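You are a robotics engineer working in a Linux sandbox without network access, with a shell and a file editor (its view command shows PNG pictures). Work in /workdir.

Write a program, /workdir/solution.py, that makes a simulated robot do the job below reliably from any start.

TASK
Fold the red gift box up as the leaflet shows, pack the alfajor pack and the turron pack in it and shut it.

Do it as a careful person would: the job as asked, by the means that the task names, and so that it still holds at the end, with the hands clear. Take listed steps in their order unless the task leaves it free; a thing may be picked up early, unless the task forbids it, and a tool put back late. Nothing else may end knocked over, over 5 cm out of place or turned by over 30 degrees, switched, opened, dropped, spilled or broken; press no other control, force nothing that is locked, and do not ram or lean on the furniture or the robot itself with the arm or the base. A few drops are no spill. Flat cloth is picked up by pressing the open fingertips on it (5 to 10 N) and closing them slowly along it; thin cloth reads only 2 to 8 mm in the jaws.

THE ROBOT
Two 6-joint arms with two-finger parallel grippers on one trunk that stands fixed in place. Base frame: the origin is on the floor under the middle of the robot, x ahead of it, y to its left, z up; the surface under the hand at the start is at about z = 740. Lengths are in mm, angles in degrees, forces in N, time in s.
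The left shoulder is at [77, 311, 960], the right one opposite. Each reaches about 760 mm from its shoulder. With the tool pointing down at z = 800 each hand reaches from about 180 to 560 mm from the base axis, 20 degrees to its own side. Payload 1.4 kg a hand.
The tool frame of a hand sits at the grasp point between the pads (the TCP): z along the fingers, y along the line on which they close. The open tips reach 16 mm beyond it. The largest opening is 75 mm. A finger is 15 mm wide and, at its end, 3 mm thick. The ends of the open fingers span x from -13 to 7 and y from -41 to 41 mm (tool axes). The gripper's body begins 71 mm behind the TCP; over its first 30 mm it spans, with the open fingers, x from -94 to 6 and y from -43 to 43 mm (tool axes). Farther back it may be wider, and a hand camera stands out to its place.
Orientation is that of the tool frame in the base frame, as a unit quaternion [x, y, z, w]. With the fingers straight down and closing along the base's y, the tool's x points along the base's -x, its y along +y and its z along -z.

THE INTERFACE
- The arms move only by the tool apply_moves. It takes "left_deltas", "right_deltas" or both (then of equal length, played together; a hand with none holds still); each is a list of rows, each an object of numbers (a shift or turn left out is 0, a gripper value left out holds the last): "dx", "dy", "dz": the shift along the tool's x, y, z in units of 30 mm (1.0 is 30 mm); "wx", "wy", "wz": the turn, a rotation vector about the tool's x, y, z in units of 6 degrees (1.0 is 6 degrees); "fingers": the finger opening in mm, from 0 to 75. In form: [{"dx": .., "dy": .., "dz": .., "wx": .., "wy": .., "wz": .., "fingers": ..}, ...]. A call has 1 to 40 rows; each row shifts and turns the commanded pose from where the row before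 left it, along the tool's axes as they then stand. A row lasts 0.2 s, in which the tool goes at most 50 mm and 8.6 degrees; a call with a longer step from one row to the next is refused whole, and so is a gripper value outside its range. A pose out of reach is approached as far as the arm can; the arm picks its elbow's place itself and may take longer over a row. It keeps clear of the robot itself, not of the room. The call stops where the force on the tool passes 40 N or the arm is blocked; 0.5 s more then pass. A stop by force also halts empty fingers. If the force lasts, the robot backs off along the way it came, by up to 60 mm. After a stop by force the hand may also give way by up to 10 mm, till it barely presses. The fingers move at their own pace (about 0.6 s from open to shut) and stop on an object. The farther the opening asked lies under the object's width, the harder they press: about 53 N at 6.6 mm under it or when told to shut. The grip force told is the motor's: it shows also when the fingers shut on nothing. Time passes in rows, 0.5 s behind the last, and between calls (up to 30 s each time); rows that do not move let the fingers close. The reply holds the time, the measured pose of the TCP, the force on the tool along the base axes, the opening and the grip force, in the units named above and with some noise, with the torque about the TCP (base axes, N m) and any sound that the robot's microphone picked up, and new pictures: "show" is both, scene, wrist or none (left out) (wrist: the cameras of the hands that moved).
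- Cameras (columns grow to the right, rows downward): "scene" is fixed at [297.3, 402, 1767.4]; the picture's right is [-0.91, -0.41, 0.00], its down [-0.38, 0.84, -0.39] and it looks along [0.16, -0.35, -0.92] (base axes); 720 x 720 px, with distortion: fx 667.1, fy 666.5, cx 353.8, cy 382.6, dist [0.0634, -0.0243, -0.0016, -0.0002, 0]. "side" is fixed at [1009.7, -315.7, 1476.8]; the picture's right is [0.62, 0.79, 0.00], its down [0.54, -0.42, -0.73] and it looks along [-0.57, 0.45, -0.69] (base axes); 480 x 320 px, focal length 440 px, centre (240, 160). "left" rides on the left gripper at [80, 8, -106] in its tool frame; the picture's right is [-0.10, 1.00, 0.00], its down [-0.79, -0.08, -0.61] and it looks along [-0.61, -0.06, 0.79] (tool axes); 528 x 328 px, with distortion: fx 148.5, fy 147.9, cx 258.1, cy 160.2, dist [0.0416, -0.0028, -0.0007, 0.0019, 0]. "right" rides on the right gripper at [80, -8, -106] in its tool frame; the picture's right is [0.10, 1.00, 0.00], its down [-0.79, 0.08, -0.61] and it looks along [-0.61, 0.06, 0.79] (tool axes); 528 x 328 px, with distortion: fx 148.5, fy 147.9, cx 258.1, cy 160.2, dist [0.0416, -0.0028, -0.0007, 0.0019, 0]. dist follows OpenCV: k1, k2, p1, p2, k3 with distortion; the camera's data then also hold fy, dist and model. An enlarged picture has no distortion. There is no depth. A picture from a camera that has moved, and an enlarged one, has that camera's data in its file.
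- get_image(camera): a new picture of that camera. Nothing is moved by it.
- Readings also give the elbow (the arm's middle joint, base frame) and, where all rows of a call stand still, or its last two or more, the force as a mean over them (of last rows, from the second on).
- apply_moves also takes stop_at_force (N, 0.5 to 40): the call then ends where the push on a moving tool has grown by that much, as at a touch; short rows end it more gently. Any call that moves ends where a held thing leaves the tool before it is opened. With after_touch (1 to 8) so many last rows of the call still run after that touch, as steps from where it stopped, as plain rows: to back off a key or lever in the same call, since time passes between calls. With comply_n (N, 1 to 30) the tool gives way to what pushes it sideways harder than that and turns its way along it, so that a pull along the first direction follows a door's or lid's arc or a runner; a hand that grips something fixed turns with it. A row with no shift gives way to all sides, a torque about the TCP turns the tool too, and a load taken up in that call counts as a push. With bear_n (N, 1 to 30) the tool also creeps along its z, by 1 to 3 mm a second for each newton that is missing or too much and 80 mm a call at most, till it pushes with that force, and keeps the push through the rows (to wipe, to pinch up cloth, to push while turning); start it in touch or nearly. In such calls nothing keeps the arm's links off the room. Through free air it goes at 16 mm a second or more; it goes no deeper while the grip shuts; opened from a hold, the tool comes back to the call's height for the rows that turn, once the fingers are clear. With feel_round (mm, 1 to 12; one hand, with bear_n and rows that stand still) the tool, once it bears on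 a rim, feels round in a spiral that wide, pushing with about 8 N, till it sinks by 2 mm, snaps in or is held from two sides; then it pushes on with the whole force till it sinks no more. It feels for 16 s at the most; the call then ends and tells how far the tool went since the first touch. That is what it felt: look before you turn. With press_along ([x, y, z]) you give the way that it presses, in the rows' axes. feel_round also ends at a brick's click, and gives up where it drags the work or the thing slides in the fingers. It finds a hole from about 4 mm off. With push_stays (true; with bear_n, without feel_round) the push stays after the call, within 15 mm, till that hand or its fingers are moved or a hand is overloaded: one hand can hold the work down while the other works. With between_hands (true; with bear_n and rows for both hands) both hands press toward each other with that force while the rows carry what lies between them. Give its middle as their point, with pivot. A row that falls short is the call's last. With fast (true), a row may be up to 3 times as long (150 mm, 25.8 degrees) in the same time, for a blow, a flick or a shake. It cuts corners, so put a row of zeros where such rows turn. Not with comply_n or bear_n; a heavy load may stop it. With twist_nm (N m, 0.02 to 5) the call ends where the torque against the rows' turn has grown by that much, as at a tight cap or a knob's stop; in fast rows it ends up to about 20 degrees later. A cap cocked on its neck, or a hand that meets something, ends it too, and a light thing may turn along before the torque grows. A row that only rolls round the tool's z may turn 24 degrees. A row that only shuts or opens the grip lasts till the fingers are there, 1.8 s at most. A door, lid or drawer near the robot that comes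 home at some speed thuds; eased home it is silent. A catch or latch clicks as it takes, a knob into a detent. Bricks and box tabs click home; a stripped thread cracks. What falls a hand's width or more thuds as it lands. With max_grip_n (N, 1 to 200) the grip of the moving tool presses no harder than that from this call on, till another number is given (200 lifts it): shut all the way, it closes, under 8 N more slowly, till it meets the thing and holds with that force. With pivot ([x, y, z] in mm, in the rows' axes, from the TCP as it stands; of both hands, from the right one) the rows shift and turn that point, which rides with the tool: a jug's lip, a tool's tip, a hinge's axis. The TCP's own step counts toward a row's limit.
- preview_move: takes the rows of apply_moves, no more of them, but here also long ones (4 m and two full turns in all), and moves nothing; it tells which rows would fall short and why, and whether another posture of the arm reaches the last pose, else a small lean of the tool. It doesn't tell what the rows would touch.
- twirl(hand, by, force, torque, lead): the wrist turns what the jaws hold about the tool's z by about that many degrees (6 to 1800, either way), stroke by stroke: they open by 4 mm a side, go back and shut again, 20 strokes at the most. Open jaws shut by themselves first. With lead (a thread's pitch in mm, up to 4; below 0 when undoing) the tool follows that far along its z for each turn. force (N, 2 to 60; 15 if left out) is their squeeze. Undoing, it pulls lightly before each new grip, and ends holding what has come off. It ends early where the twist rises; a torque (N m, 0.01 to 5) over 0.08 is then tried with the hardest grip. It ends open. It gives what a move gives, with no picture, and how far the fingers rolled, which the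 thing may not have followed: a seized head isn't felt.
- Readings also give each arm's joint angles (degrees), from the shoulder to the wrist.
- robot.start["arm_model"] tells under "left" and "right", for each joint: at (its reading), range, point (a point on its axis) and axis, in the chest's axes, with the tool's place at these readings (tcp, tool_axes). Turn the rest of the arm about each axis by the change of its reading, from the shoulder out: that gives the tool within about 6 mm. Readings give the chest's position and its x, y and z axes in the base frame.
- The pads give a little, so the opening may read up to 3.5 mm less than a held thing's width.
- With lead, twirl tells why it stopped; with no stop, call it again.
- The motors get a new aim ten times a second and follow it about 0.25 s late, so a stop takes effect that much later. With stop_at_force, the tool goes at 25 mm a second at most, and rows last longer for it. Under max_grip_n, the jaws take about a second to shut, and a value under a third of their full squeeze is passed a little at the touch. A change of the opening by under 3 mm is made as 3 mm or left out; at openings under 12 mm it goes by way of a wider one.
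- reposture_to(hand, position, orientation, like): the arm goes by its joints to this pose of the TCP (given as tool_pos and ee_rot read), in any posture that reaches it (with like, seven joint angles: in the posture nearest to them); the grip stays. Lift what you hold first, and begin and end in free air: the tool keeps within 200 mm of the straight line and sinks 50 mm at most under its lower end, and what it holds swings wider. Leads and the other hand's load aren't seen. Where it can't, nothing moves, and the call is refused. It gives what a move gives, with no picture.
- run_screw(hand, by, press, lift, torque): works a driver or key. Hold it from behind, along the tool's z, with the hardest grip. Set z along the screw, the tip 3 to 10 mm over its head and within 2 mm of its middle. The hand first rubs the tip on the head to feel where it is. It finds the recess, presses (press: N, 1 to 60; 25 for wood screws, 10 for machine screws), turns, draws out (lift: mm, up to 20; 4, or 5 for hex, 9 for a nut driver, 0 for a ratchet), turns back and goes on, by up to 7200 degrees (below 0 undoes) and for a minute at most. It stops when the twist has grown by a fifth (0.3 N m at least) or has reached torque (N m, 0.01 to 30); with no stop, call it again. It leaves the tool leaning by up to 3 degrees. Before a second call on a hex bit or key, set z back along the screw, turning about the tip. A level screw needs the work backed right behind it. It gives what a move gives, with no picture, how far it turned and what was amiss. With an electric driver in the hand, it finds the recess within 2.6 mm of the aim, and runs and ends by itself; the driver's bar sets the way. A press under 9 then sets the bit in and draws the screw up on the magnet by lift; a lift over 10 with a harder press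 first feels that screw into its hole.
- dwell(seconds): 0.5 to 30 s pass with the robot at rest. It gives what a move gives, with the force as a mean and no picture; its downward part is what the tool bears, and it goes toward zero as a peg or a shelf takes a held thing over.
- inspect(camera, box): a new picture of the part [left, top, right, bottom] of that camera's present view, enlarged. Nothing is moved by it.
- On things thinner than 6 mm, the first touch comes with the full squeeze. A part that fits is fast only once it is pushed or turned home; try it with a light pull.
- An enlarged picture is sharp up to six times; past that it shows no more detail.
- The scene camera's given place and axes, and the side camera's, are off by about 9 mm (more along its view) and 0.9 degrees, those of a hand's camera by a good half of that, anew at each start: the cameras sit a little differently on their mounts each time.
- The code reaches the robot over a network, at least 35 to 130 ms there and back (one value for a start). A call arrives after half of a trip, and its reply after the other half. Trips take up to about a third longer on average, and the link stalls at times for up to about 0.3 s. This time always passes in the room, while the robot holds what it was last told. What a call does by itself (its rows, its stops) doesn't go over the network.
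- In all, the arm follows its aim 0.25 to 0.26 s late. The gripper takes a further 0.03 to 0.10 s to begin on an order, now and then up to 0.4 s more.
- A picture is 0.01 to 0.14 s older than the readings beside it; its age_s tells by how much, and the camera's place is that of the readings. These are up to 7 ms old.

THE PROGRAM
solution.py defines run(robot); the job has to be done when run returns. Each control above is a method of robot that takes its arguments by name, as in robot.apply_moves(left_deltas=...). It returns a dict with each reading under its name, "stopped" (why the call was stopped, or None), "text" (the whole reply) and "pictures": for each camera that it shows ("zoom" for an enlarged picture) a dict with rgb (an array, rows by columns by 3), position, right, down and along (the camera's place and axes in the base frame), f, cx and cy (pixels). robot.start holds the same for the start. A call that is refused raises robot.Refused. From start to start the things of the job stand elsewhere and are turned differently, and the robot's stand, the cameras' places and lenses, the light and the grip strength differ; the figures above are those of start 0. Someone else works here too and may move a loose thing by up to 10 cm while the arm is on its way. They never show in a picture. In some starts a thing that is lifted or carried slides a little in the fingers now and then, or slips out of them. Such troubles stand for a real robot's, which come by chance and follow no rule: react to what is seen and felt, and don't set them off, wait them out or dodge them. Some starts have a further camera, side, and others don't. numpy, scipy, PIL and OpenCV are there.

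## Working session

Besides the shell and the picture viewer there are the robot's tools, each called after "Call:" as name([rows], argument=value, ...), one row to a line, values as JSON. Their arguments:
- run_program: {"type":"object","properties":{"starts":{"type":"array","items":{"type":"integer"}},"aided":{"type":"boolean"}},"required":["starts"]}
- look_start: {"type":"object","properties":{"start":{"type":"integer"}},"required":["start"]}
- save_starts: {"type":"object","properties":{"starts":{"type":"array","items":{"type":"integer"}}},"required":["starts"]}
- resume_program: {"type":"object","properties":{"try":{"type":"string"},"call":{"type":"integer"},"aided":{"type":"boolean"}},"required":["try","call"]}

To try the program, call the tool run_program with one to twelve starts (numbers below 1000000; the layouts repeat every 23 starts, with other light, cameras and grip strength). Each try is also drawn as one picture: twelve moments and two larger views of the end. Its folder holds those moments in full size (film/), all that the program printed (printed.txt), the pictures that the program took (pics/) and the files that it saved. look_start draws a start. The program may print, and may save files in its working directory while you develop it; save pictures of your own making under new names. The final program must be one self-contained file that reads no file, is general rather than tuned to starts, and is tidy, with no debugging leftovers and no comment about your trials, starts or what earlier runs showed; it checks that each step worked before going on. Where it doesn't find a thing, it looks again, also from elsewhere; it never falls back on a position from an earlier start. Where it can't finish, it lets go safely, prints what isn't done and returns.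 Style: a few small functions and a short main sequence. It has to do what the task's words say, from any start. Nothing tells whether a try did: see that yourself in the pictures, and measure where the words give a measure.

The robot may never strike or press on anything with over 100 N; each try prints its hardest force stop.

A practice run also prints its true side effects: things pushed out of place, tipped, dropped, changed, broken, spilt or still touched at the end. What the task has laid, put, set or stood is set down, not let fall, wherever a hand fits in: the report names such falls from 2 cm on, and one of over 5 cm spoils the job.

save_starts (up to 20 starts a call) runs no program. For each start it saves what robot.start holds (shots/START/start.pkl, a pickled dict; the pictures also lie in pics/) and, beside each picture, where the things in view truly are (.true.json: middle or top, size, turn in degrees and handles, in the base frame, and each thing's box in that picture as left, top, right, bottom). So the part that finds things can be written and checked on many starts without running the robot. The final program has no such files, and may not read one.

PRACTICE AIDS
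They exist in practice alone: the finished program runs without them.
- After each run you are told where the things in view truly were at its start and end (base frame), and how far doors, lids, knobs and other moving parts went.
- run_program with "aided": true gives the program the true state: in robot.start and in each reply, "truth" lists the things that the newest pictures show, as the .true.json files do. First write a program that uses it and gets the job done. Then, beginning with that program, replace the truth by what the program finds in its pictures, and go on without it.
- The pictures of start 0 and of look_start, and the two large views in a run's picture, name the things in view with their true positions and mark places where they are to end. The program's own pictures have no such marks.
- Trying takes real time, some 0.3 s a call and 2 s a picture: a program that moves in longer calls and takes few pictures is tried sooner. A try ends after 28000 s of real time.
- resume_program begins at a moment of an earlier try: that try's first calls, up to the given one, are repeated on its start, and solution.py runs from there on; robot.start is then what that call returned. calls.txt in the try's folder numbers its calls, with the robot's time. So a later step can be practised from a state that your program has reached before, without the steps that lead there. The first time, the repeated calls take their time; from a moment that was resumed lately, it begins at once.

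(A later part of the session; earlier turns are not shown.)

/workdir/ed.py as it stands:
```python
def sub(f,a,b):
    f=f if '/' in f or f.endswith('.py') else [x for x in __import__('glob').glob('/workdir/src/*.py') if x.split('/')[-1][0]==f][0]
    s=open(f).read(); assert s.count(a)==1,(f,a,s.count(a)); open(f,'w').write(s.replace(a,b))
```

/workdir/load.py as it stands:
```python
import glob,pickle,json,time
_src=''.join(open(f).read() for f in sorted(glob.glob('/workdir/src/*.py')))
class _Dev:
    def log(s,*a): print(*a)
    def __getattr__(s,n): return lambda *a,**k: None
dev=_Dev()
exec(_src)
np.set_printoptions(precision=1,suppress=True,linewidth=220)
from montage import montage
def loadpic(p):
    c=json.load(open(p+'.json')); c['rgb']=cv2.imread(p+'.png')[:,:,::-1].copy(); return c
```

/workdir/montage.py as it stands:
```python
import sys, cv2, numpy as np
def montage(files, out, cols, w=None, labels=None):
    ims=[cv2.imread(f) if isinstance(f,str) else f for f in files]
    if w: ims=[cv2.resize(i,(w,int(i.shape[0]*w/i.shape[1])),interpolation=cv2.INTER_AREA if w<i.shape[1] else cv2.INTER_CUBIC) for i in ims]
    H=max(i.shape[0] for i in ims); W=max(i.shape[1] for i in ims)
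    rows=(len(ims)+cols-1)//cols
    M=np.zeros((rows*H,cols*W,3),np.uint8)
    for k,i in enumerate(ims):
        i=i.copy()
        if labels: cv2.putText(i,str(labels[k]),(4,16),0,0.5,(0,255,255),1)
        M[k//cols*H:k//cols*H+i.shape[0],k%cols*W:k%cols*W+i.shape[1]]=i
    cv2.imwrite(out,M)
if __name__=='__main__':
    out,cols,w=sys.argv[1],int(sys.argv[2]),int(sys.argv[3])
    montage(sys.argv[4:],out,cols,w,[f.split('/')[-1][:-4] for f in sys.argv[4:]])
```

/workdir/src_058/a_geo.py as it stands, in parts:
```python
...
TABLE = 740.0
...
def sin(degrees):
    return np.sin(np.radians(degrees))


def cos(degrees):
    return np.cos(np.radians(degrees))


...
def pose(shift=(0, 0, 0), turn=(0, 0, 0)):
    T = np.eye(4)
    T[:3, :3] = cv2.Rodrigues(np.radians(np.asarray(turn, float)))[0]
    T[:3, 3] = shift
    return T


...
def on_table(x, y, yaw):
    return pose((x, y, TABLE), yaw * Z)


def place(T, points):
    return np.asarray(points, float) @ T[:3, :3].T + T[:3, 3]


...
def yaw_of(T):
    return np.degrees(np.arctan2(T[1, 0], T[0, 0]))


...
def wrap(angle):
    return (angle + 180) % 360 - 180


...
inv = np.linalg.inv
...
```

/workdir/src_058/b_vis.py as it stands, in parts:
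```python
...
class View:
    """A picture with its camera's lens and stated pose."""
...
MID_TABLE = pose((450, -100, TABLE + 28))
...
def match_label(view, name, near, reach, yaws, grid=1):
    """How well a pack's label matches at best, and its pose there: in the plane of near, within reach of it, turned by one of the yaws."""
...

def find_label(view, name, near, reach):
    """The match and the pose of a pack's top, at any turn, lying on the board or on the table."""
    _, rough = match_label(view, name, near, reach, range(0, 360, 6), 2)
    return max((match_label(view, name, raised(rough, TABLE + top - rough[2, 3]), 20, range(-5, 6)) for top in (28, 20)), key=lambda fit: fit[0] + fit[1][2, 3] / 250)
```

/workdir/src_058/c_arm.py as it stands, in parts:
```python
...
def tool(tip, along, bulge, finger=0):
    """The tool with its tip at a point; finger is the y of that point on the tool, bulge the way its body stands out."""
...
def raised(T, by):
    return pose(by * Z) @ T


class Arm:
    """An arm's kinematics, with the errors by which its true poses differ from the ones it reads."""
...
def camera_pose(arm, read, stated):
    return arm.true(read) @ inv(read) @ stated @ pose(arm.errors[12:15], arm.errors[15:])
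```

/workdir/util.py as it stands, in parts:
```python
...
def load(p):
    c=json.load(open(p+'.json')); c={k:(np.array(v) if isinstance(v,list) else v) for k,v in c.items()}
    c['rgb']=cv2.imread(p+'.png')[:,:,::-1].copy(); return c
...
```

```bash
cd /workdir; cat look.py | head -40; ls runs/058_start97*/ | grep -E "look_3[5-8]" | tr '\n' ' '; ls runs/058_start97*/pics | tr '\n' ' ' | cut -c1-3000; grep -n "" runs/058_start97*/calls.txt | sed -n 355,380p | cut -c1-150
```

```text
"""look.py run call[_cam] ... : montage of kept looks with the model drawn"""
exec(open('load.py').read())
import sys
def load_look(p):
    d=pickle.load(open(p,'rb')); rgb=cv2.imdecode(d['jpg'],1)[...,::-1].astype(np.float32)
    v=View.__new__(View); vars(v).update(d['view']); v.rgb=rgb; r,g,b=np.moveaxis(rgb,2,0)
    v.red=(r-g)/(r+g+20); v.warm=(r-b)/(r+b+20); v.card=np.where(v.red>0.28,1.0,np.where(v.red>0.03,-1.0,0.0))
    if 'scene' in p:
        for a,T in zip((Arm('left',1),Arm('right',-1)),d['reads']): v.overlook(np.array(a.chain(a.joints(T)))[:,:3,3],70)
    return v,d
def draw(v,box,angles,col=(0,255,0),im=None):
    im=np.ascontiguousarray(v.rgb[...,::-1].astype(np.uint8)) if im is None else im
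    for n,F in fold(box,angles).items():
        if n: cv2.polylines(im,[np.int32(v.project(place(F,np.linspace(OUTLINES[n],np.roll(OUTLINES[n],-1,0),5,axis=1).reshape(-1,3))).clip(-3000,3000))],True,col,1)
    return im
if __name__=='__main__' and sys.argv[0].endswith('look.py'):
    ims=[]; run=None
    for a in sys.argv[1:]:
        if 'start' in a: run=a; continue
        for p in sorted(glob.glob(f'runs/{run}/look_{int(a):03d}_*.pkl')):
            v,d=load_look(p); im=draw(v,d['box'],d['angles'])
            if 'scene' in p:
                c=v.project(d['box'][:3,3]); h=int(v.focal[0]*380/np.linalg.norm(d['box'][:3,3]-v.pose[:3,3])); im=cv2.copyMakeBorder(im,500,500,500,500,0)[int(c[1])+500-h:int(c[1])+500+h,int(c[0])+500-h:int(c[0])+500+h]; im=cv2.resize(im,(528,528))
            im=cv2.copyMakeBorder(im,0,528-im.shape[0],0,0,0); cv2.putText(im,p[5:-4],(4,14),0,0.5,(255,255,0),1); ims.append(im)
    n=min(3,len(ims)); ims+=[ims[0]*0]*(-len(ims)%n)
    cv2.imwrite('/tmp/m.png',np.vstack([np.hstack(ims[i:i+n]) for i in range(0,len(ims),n)]))
look_359_scene.pkl look_370_scene.pkl look_371_scene.pkl look_378_scene.pkl look_380_scene.pkl look_381_right.pkl look_385_scene.pkl look_387_scene.pkl 000_left.json 000_left.png 000_right.json 000_right.png 000_scene.json 000_scene.png 000_side.json 000_side.png 001_scene.json 001_scene.png 003_scene.json 003_scene.png 006_left.json 006_left.png 008_left.json 008_left.png 010_left.json 010_left.png 012_left.json 012_left.png 015_left.json 015_left.png 017_left.json 017_left.png 019_left.json 019_left.png 022_scene.json 022_scene.png 025_right.json 025_right.png 027_right.json 027_right.png 029_right.json 029_right.png 032_right.json 032_right.png 034_right.json 034_right.png 036_right.json 036_right.png 038_right.json 038_right.png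 041_scene.json 041_scene.png 042_scene.json 042_scene.png 044_scene.json 044_scene.png 052_scene.json 052_scene.png 054_scene.json 054_scene.png 062_scene.json 062_scene.png 064_scene.json 064_scene.png 072_scene.json 072_scene.png 074_scene.json 074_scene.png 082_scene.json 082_scene.png 084_scene.json 084_scene.png 092_scene.json 092_scene.png 094_scene.json 094_scene.png 102_scene.json 102_scene.png 106_scene.json 106_scene.png 107_left.json 107_left.png 115_left.json 115_left.png 119_scene.json 119_scene.png 120_left.json 120_left.png 128_left.json 128_left.png 131_scene.json 131_scene.png 139_zoom.json 139_zoom.png 145_zoom.json 145_zoom.png 149_scene.json 149_scene.png 159_zoom.json 159_zoom.png 162_scene.json 162_scene.png 165_scene.json 165_scene.png 168_scene.json 168_scene.png 169_left.json 169_left.png 172_zoom.json 172_zoom.png 178_scene.json 178_scene.png 179_left.json 179_left.png 185_zoom.json 185_zoom.png 190_zoom.json 190_zoom.png 196_scene.json 196_scene.png 197_left.json 197_left.png 199_scene.json 199_scene.png 201_scene.json 201_scene.png 202_right.json 202_right.png 208_zoom.json 208_zoom.png 213_zoom.json 213_zoom.png 218_scene.json 218_scene.png 219_right.json 219_right.png 222_scene.json 222_scene.png 225_left.json 225_left.png 229_scene.json 229_scene.png 230_left.json 230_left.png 233_zoom.json 233_zoom.png 236_scene.json 236_scene.png 238_scene.json 238_scene.png 239_left.json 239_left.png 242_zoom.json 242_zoom.png 245_scene.json 245_scene.png 247_scene.json 247_scene.png 248_right.json 248_right.png 255_zoom.json 255_zoom.png 260_left.json 260_left.png 262_left.json 262_left.png 264_left.json 264_left.png 266_left.json 266_left.png 280_left.json 280_left.png 292_left.json 292_left.png 299_scene.json 299_scene.png 300_scene.json 300_scene.png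 303_left.json 303_left.png 307_scene.json 307_scene.png 308_left.json 308_left.png 311_zoom.json 311_zoom.png 314_scene.json 314_scene.png 316_scene.json 316_scene.png 317_right.json 317_right.png 324_zoom.json 324_zoom.png 328_left.json 328_left.png 331_left.json 331_left.png 334_left.json 334_left.png 336_left.json 336_left.png 350_left.json 350_left.png 359_left.json 359_left.png 364_scene.json 364_scene.png 365_left.json 365_left.png 368_zoom.json 368_zoom.png 371_scene.json 371_scene.png 373_scene.json 373_scene.png 374_left.json 374_left.png 375_right.json 375_right.png 379_left.json 379_left.p
355:355 595.3 s apply_moves
356:356 595.5 s get_image
357:357 597.1 s apply_moves
358:358 600.2 s apply_moves
359:359 600.3 s get_image
360:360 601.1 s get_image
361:361 604.7 s apply_moves
362:362 604.8 s get_image
363:363 606.8 s apply_moves
364:364 612.5 s apply_moves
365:365 613.5 s apply_moves
366:366 614.6 s apply_moves
367:367 615.9 s apply_moves
368:368 617.1 s apply_moves
369:369 619.2 s apply_moves
370:370 619.3 s get_image
371:371 620.1 s get_image
372:372 620.9 s get_image
373:373 624.8 s apply_moves
374:374 624.9 s get_image
375:375 626.9 s apply_moves
376:376 630.1 s apply_moves
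377:377 631.1 s apply_moves
378:378 631.3 s get_image
379:379 636.8 s apply_moves
380:380 636.9 s get_image
```

```bash
cd /workdir; cat runs/058_start97*/pics/375_right.json; ls runs/058_start97*/pics/*.png | xargs -n1 basename | tr '\n' ' ' | cut -c1500-2600; cat zooms.py
```

```text
{"position": [284.0, -37.7, 897.3], "right": [-0.1797, 0.9835, -0.0162], "down": [0.2729, 0.0657, 0.9598], "along": [0.9451, 0.1681, -0.2803], "f": 148.5, "cx": 258.1, "cy": 160.2, "fy": 147.9, "dist": [0.0416, -0.0028, -0.0007, 0.0019, 0], "model": "radial", "age_s": 0.047}ng 391_right.png 399_scene.png 400_scene.png 401_scene.png 403_right.png 407_scene.png 409_scene.png 410_right.png 414_scene.png 415_scene.png 416_scene.png 419_scene.png 420_left.png 423_zoom.png 427_scene.png 429_right.png 433_scene.png 435_scene.png 436_right.png 440_scene.png 441_scene.png 442_scene.png 444_scene.png 445_right.png 448_zoom.png 452_scene.png 454_scene.png 455_left.png 456_right.png 461_zoom.png 464_zoom.png 468_scene.png 469_left.png 470_right.png 472_zoom.png 474_zoom.png 477_zoom.png 478_scene.png 480_right.png 481_scene.png 485_scene.png 486_right.png 488_right.png 490_right.png 492_right.png 498_scene.png 500_right.png 501_scene.png 503_zoom.png 
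"""zooms.py run call ... : pictures that the program took at these log call numbers"""
import sys,glob,re,cv2,numpy as np,os
ims=[]
def index(run):
    calls=[l.split() for l in open(f'runs/{run}/calls.txt') if l.strip() and l.split()[0].isdigit()]
    pic=[int(c[0]) for c in calls if c[3] in('get_image','inspect')]
    fs=[f for f in sorted(glob.glob(f'runs/{run}/pics/*.png')) if not os.path.basename(f).startswith('000')]
    return dict(zip(pic[-len(fs):],fs))
for a in sys.argv[1:]:
    if 'start' in a: run=a; I=index(run); continue
    im=cv2.imread(I[int(a)]); k=528/max(im.shape[:2]); im=cv2.resize(im,None,fx=k,fy=k,interpolation=cv2.INTER_AREA)
    im=cv2.copyMakeBorder(im,0,528-im.shape[0],0,528-im.shape[1],0); cv2.putText(im,f'{run} {a}',(4,14),0,0.5,(255,255,0),1); ims.append(im)
n=min(3,len(ims)) if len(ims)!=4 else 2; ims+=[ims[0]*0]*(-len(ims)%n)
rows=[np.hstack(ims[i:i+n]) for i in range(0,len(ims),n)]
rows=[r[:np.nonzero(r.any(axis=(1,2)))[0].max()+1] for r in rows]
cv2.imwrite('/tmp/m.png',np.vstack(rows))
```

```bash
cd /workdir; python3 zooms.py 058_start97 360 362 374 372
```

```text
(no output)
```

View /tmp/m.png

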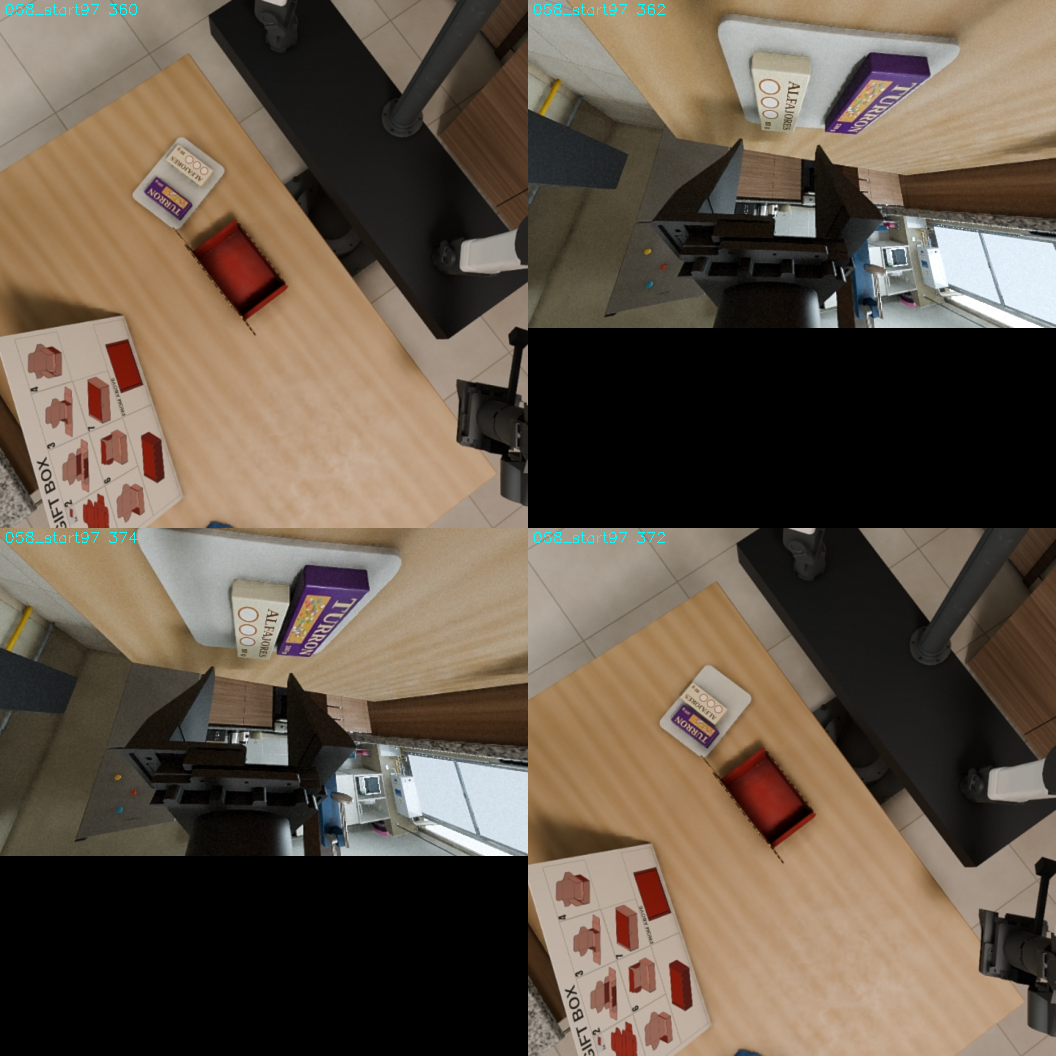

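```bash
cd /workdir; cat > t60.py <<'E'
exec(open('load.py').read())
np.set_printoptions(precision=1,suppress=True)
box=on_table(444.5,59.1,-86.3)
for tip,yaw in (((415.7,-219.9,769.2),-71),((434.3,-214.3,768.7),-71),((452.4,-217.7,769.6),-72),((459.3,-219.2,769.4),-72)):
    T=pose(tip,yaw*Z)@tool((0,0,0),(sin(38),0,-cos(38)),X)
    print(place(inv(box)@T,[(80,-8,-106),(101,-29,-134),(101,13,-134),(101,-29,-106),(101,13,-106)]).tolist().__repr__()[:0], place(inv(box)@T,[(80,-8,-106),(101,-29,-134),(101,13,-134),(101,-29,-106),(101,13,-106)]).round().tolist())
E
python3 t60.py; sed -n '/36[1-4] /p' runs/058_start97*/calls.txt | head; ls runs/058_start97*/film
```

```text
 [[146.0, -91.0, 77.0], [119.0, -120.0, 86.0], [108.0, -79.0, 86.0], [136.0, -115.0, 64.0], [125.0, -75.0, 64.0]]
 [[142.0, -72.0, 76.0], [115.0, -101.0, 85.0], [104.0, -60.0, 85.0], [131.0, -96.0, 63.0], [120.0, -56.0, 63.0]]
 [[146.0, -52.0, 77.0], [118.0, -80.0, 86.0], [108.0, -40.0, 86.0], [135.0, -76.0, 64.0], [124.0, -35.0, 64.0]]
 [[148.0, -45.0, 77.0], [120.0, -74.0, 86.0], [110.0, -33.0, 86.0], [137.0, -69.0, 64.0], [126.0, -29.0, 64.0]]
361 604.7 s apply_moves
362 604.8 s get_image
363 606.8 s apply_moves
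364 612.5 s apply_moves
00_0s.png
01_72s.png
02_197s.png
03_301s.png
04_446s.png
05_574s.png
06_631s.png
07_648s.png
08_690s.png
09_716s.png
10_799s.png
11_805s.png
```

```bash
cd /workdir; python3 zooms.py 058_start101 293 297 299 303 305 280
```

```text
(no output)
```

View /tmp/m.png

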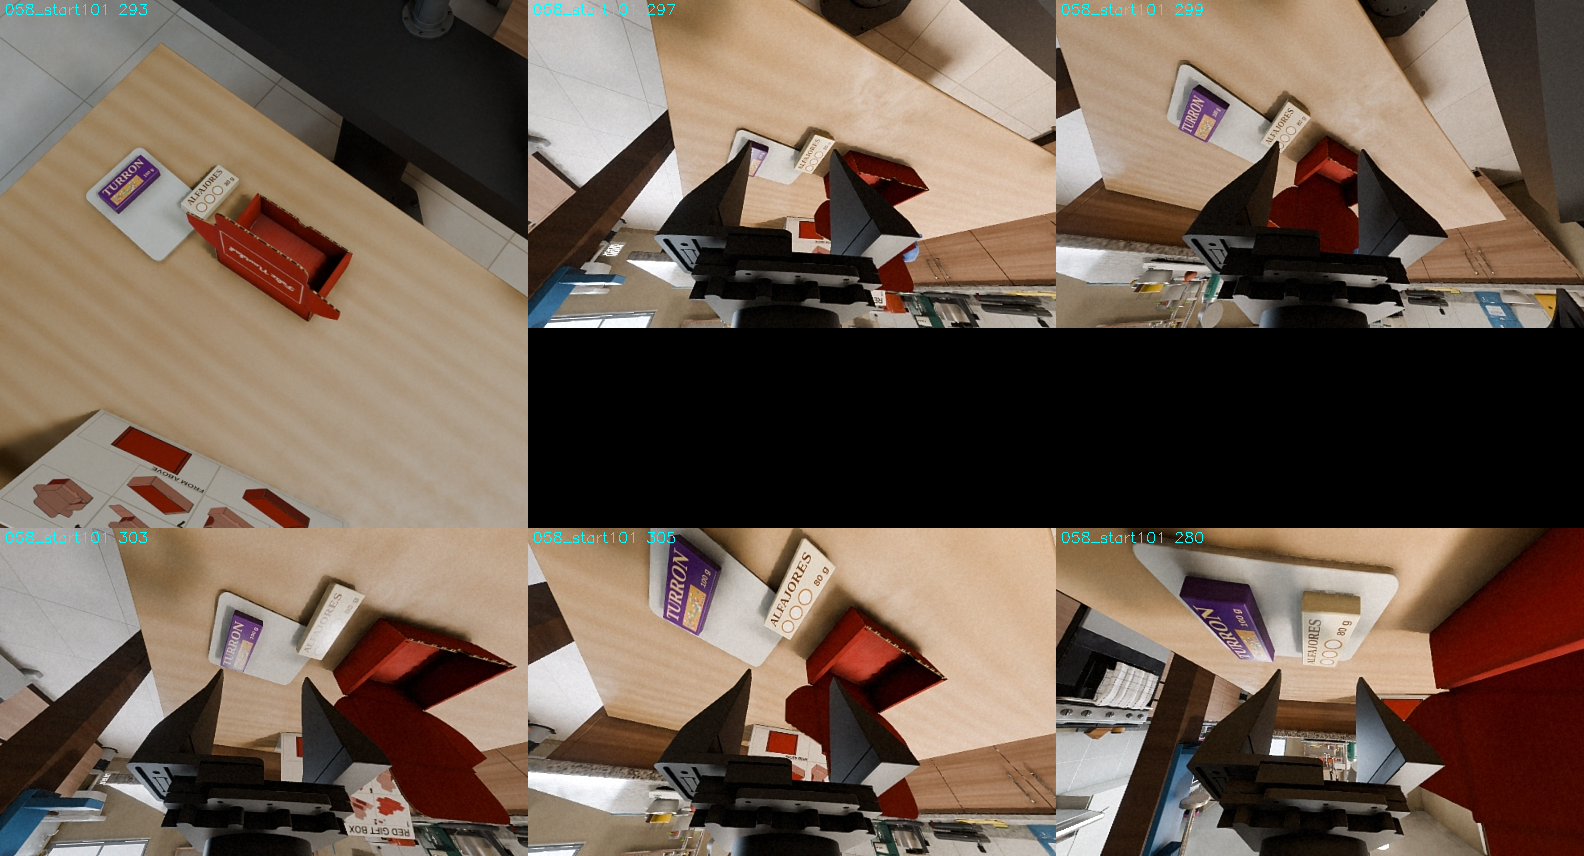

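```bash
cd /workdir; cat ed.py load.py; cat > pv.py <<'E'
"""recorded views by log call number"""
exec(open('load.py').read())
import os,json
np.set_printoptions(precision=1,suppress=True,linewidth=200)
def index(run):
    calls=[l.split() for l in open(f'runs/{run}/calls.txt') if l.strip() and l.split()[0].isdigit()]
    pic=[int(c[0]) for c in calls if c[3] in('get_image','inspect')]
    fs=[f for f in sorted(glob.glob(f'runs/{run}/pics/*.png')) if not os.path.basename(f).startswith('000')]
    return dict(zip(pic[-len(fs):],fs))
def view_at(run,call,state=None):
    f=index(run)[call]; d=json.load(open(f[:-3]+'json')); d['rgb']=cv2.imread(f)[...,::-1]; v=View(d)
    st=pickle.load(open(state or sorted(glob.glob(f'runs/{run}/state_pack*.pkl'))[0],'rb'))
    if 'scene' in f: v.pose=st['scene']; return v
    s=1 if 'left' in f else -1
    arm=Arm('x',s); vars(arm).update(st['arms'][s<0])
    M=pose((80,8*s,-106)); M[:3,:3]=Rotation.from_matrix(np.c_[(-.1*s,1,0),(-.79,-.08*s,-.61),(-.61,-.06*s,.79)]).as_matrix()
    v.pose=camera_pose(arm,v.pose@inv(M),v.pose); return v
E
python3 - <<'E'
exec(open('/workdir/ed.py').read())
sub('b','''def find_label(view, name, near, reach):
    """The match and the pose of a pack's top, at any turn, lying on the board or on the table."""
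    _, rough = match_label(view, name, near, reach, range(0, 360, 6), 2)
    return max((match_label(view, name, raised(rough, TABLE + top - rough[2, 3]), 20, range(-5, 6)) for top in (28, 20)), key=lambda fit: fit[0] + fit[1][2, 3] / 250)
''','''def find_label(view, name, near, reach):
    """The match and the pose of a pack's top. It is taken to lie level with near, unless the label clearly fits better higher, lower or aslant."""
    def others(top):
        ray = top[:3, 3] - view.pose[:3, 3]
        return [pose(rise * ray / ray[2]) @ top for rise in (-8, -4, 4, 8)] + [top @ pose(turn=by * axis) for by in (-8, 8) for axis in (X, Y)]

    _, rough = match_label(view, name, near, reach, range(0, 360, 6), 2)
    best = match_label(view, name, rough, 10, range(-5, 6))
    while True:
        better = max((match_label(view, name, top, 0, range(-4, 5, 2)) for top in others(best[1])), key=lambda fit: fit[0])
        if better[0] < best[0] + 0.015:
            return best
        best = match_label(view, name, better[1], 0, range(-2, 3))
''')
E
cat > t61.py <<'E'
exec(open('pv.py').read())
import time,re
for run in sorted(os.listdir('runs')):
    if run[:3] not in sys.argv[1:] : continue
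    for l in open(f'runs/{run}/log.txt'):
        m=re.match(r'\[(\d+) .*(scene|close) label (\w+) ([\d.]+) \[(.*)\] (-?\d+)',l)
        if m:
            v=view_at(run,int(m[1])); old=np.array(m[5].split(),float); t=time.time()
            near,reach=(MID_TABLE,380) if m[2]=='scene' else (pose((*old[:2],768),int(m[6])*Z),110)
            s,top=find_label(v,m[3],near,reach)
            print(run,m[1],m[2],m[3][:3],m[4],old[2],'->',round(s,2),top[:3,3]-(old[0],old[1],768),round(wrap(yaw_of(top)-int(m[6]))),'tilt',np.degrees(top[2,:2]).round(),round(time.time()-t,1))
E
export OMP_NUM_THREADS=1; nproc; (python3 t61.py 056 > /tmp/a.txt &  python3 t61.py 058 > /tmp/b.txt; wait); cat /tmp/a.txt /tmp/b.txt | cut -c5-
```

```text
def sub(f,a,b):
    f=f if '/' in f or f.endswith('.py') else [x for x in __import__('glob').glob('/workdir/src/*.py') if x.split('/')[-1][0]==f][0]
    s=open(f).read(); assert s.count(a)==1,(f,a,s.count(a)); open(f,'w').write(s.replace(a,b))
import glob,pickle,json,time
_src=''.join(open(f).read() for f in sorted(glob.glob('/workdir/src/*.py')))
class _Dev:
    def log(s,*a): print(*a)
    def __getattr__(s,n): return lambda *a,**k: None
dev=_Dev()
exec(_src)
np.set_printoptions(precision=1,suppress=True,linewidth=220)
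from montage import montage
def loadpic(p):
    c=json.load(open(p+'.json')); c['rgb']=cv2.imread(p+'.png')[:,:,::-1].copy(); return c
1Traceback (most recent call last):
  File "/workdir/t61.py", line 4, in <module>
    if run[:3] not in sys.argv[1:] : continue
                      ^^^
NameError: name 'sys' is not defined. Did you forget to import 'sys'?
Traceback (most recent call last):
  File "/workdir/t61.py", line 4, in <module>
    if run[:3] not in sys.argv[1:] : continue
                      ^^^
NameError: name 'sys' is not defined. Did you forget to import 'sys'?
```

```bash
cd /workdir; sed -i 's/^import os,json/import os,json,sys/' pv.py; export OMP_NUM_THREADS=1; python3 t61.py 056 058 | cut -c5- | sed -E 's/ +/ /g; s/start//'
```

```text
1 255 scene alf 0.73 768.0 -> 0.78 [ 0. -0. 0.] -1 tilt [-8. -8.] 1.7
1 257 close alf 0.75 768.0 -> 0.75 [ 0.3 -0.4 0. ] 0 tilt [0. 0.] 0.3
1 271 scene tur 0.81 768.0 -> 0.87 [ 0.8 0.6 -0.1] 0 tilt [-8. -8.] 1.8
1 273 close tur 0.86 768.0 -> 0.86 [-0.3 0.4 0. ] 0 tilt [0. 0.] 0.4
11 247 scene alf 0.82 768.0 -> 0.87 [-0. -0. -0.] 1 tilt [-8. 0.] 1.7
11 249 close alf 0.85 768.0 -> 0.85 [0.5 0.1 0. ] 0 tilt [0. 0.] 0.4
11 263 scene tur 0.81 768.0 -> 0.86 [-0.3 1. -0.1] 2 tilt [-8. 0.] 1.7
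11 265 close tur 0.84 768.0 -> 0.84 [0.5 0.1 0. ] 0 tilt [0. 0.] 0.4
13 304 scene alf 0.82 768.0 -> 0.84 [-0.2 -4.8 -8. ] 0 tilt [0. 0.] 1.7
13 306 close alf 0.73 768.0 -> 0.74 [-0. 0.5 0. ] 0 tilt [0. 0.] 0.4
13 320 scene tur 0.83 760.0 -> 0.85 [ 0. -10.3 -24. ] -1 tilt [0. 0.] 2.1
13 322 close tur 0.7 768.0 -> 0.73 [ 6.5 0.8 -4. ] -1 tilt [0. 0.] 0.5
13 335 scene tur 0.79 768.0 -> 0.87 [ 0.4 -7.7 -16.1] 3 tilt [-8. 0.] 2.0
13 337 close tur 0.79 760.0 -> 0.78 [ 0.3 -0. -8. ] 0 tilt [0. 0.] 0.5
2 246 scene alf 0.73 768.0 -> 0.76 [-0. 0. 0.] 0 tilt [ 0. -8.] 1.7
2 248 close alf 0.74 768.0 -> 0.74 [-6.2 1.7 4. ] -1 tilt [0. 0.] 0.5
2 261 scene alf 0.73 768.0 -> 0.76 [-0. 0. 0.] 0 tilt [ 0. -8.] 1.8
2 263 close alf 0.7 768.0 -> 0.74 [-6.1 2.9 4. ] 0 tilt [0. 0.] 0.5
2 277 scene tur 0.82 768.0 -> 0.88 [ 0.9 -0.4 -0.1] -1 tilt [8. 0.] 1.8
2 279 close tur 0.68 768.0 -> 0.77 [-5.5 1.5 4. ] -1 tilt [0. 0.] 0.6
22 254 scene alf 0.76 768.0 -> 0.82 [ -6.3 -4. -20.1] 0 tilt [0. 8.] 2.4
22 256 close alf 0.86 768.0 -> 0.84 [0.2 0.5 0. ] 0 tilt [0. 0.] 0.4
22 270 scene tur 0.83 768.0 -> 0.88 [0. 0. 0.] 2 tilt [ 8. -0.] 1.8
22 272 close tur 0.8 768.0 -> 0.79 [0.2 0.5 0. ] 0 tilt [0. 0.] 0.4
3 244 scene alf 0.72 768.0 -> 0.75 [ 1.8 -7.2 -16. ] 0 tilt [0. 0.] 2.0
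3 246 close alf 0.78 768.0 -> 0.78 [-0.4 -0.3 0. ] 0 tilt [0. 0.] 0.4
3 260 scene tur 0.85 768.0 -> 0.85 [-0. -0. 0.] 0 tilt [0. 0.] 1.7
3 262 close tur 0.84 768.0 -> 0.84 [-0.4 -0.3 0. ] 0 tilt [0. 0.] 0.4
4 236 scene alf 0.81 760.0 -> 0.83 [ 3.8 -10.1 -16. ] 0 tilt [0. 0.] 1.9
4 238 close alf 0.78 768.0 -> 0.79 [ 0.4 -0.4 0. ] -1 tilt [0. 0.] 0.4
4 252 scene tur 0.77 760.0 -> 0.81 [ 6.3 -18.7 -24. ] 0 tilt [0. 0.] 2.0
4 254 close tur 0.8 768.0 -> 0.79 [-0.4 0.4 0. ] 0 tilt [0. 0.] 0.4
100 242 scene alf 0.8 768.0 -> 0.82 [ 1. -3.7 -8. ] 0 tilt [0. 0.] 1.6
100 244 close alf 0.81 768.0 -> 0.83 [-0.4 0.3 0. ] 0 tilt [0. 0.] 0.4
100 258 scene tur 0.81 768.0 -> 0.84 [ 2.4 -9. -16. ] -1 tilt [0. 0.] 1.6
100 260 close tur 0.84 768.0 -> 0.83 [ 0.4 -0.3 0. ] 0 tilt [0. 0.] 0.3
101 278 scene alf 0.85 760.0 -> 0.84 [1.2 2.9 0. ] 0 tilt [ 0. -8.] 1.5
101 280 close alf 0.79 768.0 -> 0.79 [0. 0.5 0. ] 0 tilt [0. 0.] 0.3
101 293 scene alf 0.61 768.0 -> 0.81 [-0. 0.1 0. ] 3 tilt [-8. -7.] 1.6
101 313 scene alf 0.61 768.0 -> 0.81 [-0. 0.1 0. ] 3 tilt [-8. -7.] 1.6
102 263 scene alf 0.8 768.0 -> 0.85 [ -3.6 -2.5 -24. ] 0 tilt [ 0. -8.] 1.9
102 265 close alf 0.63 768.0 -> 0.67 [ 4.4 1.8 -4. ] 0 tilt [0. 0.] 0.5
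102 279 scene tur 0.84 768.0 -> 0.88 [ 0. -0. -0.] 1 tilt [-8. 0.] 1.6
102 281 close tur 0.75 768.0 -> 0.75 [ 0.2 -0.4 0. ] -1 tilt [0. 0.] 0.3
104 282 scene alf 0.75 768.0 -> 0.81 [ 7.6 -12.1 -32. ] 0 tilt [0. 0.] 2.1
104 284 close alf 0.85 768.0 -> 0.84 [-0.5 -0. 0. ] 0 tilt [0. 0.] 0.4
104 298 scene tur 0.83 760.0 -> 0.84 [ 5.4 -5.1 -24. ] 0 tilt [0. 0.] 1.8
104 300 close tur 0.8 768.0 -> 0.8 [-0.5 -0. 0. ] 1 tilt [0. 0.] 0.3
106 299 scene alf 0.79 760.0 -> 0.84 [ -0.1 1. -15.9] 0 tilt [0. 8.] 1.8
106 301 close alf 0.72 768.0 -> 0.75 [ 5.5 0.8 -4. ] 1 tilt [0. 0.] 0.5
106 315 scene tur 0.78 768.0 -> 0.83 [-0. -0. 0.] 0 tilt [8. 0.] 1.6
106 317 close tur 0.78 768.0 -> 0.76 [ 0. -0.5 0. ] 0 tilt [0. 0.] 0.4
107 290 scene alf 0.8 768.0 -> 0.8 [ 0. -0. 0.] 0 tilt [0. 0.] 1.4
107 292 close alf 0.77 760.0 -> 0.78 [-0.1 0.2 -8. ] 0 tilt [0. 0.] 0.5
107 306 scene tur 0.85 768.0 -> 0.88 [ -3.4 -5.8 -16. ] 0 tilt [0. 0.] 1.7
107 308 close tur 0.79 768.0 -> 0.82 [ 4.2 2.4 -4. ] 0 tilt [0. 0.] 0.5
108 265 scene alf 0.78 768.0 -> 0.82 [ 4.8 -8.1 -24. ] 0 tilt [0. 0.] 2.1
108 267 close alf 0.82 768.0 -> 0.82 [-0.4 0.2 0. ] 0 tilt [0. 0.] 0.4
108 281 scene tur 0.82 768.0 -> 0.82 [0. 0. 0.] 0 tilt [0. 0.] 1.6
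108 283 close tur 0.8 768.0 -> 0.79 [ 0.4 -0.2 0. ] 0 tilt [0. 0.] 0.4
110 314 scene alf 0.76 768.0 -> 0.82 [ 0. -0. 0.] 0 tilt [0. 8.] 1.7
110 316 close alf 0.81 768.0 -> 0.81 [ 0.5 -0.1 0. ] -1 tilt [0. 0.] 0.4
110 330 scene tur 0.76 768.0 -> 0.81 [0. 0. 0.] 1 tilt [8. 8.] 1.9
110 332 close tur 0.78 768.0 -> 0.79 [-0.5 0.1 0. ] 0 tilt [0. 0.] 0.4
92 263 scene alf 0.77 768.0 -> 0.82 [ 2.1 -0.9 -8. ] 0 tilt [0. 8.] 1.9
92 265 close alf 0.77 768.0 -> 0.78 [-0.5 1. 0. ] 0 tilt [0. 0.] 0.4
92 279 scene tur 0.81 768.0 -> 0.87 [-0. -0. 0.] 1 tilt [ 8. -0.] 1.6
92 281 close tur 0.8 768.0 -> 0.79 [-0.5 -0. 0. ] 0 tilt [0. 0.] 0.3
97 360 scene alf 0.82 768.0 -> 0.85 [ -1.8 -6.5 -16. ] 0 tilt [0. 0.] 1.8
97 362 close alf 0.83 768.0 -> 0.82 [-1.2 5.1 4. ] 0 tilt [0. 0.] 0.5
97 372 scene alf 0.76 768.0 -> 0.82 [ -2. -15.9 -40. ] 0 tilt [0. 0.] 2.1
97 374 close alf 0.76 768.0 -> 0.75 [0.5 0.2 0. ] 1 tilt [0. 0.] 0.4
97 398 scene tur 0.82 768.0 -> 0.87 [ -0.6 -9.1 -24. ] 0 tilt [0. 0.] 1.9
97 400 close tur 0.84 768.0 -> 0.84 [0.5 0.2 0. ] 0 tilt [0. 0.] 0.4
98 354 scene alf 0.75 768.0 -> 0.8 [-0. 0. 0.] -1 tilt [-0. 8.] 1.6
98 356 close alf 0.78 768.0 -> 0.78 [-0.5 -0. 0. ] 0 tilt [0. 0.] 0.4
98 370 scene tur 0.78 768.0 -> 0.82 [-0. 0. -0.1] 1 tilt [8. 8.] 1.8
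98 372 close tur 0.83 768.0 -> 0.83 [-0.5 -0.1 0. ] 0 tilt [0. 0.] 0.4
99 232 scene alf 0.81 768.0 -> 0.81 [-0. 0. 0.] -1 tilt [0. 0.] 1.4
99 234 close alf 0.78 768.0 -> 0.84 [-1.2 5.7 4. ] 0 tilt [0. 0.] 0.4
99 248 scene tur 0.84 768.0 -> 0.87 [-1. -0.9 -8. ] 0 tilt [0. 0.] 1.6
99 250 close tur 0.82 768.0 -> 0.83 [-0.5 -0.1 0. ] -1 tilt [0. 0.] 0.4
```

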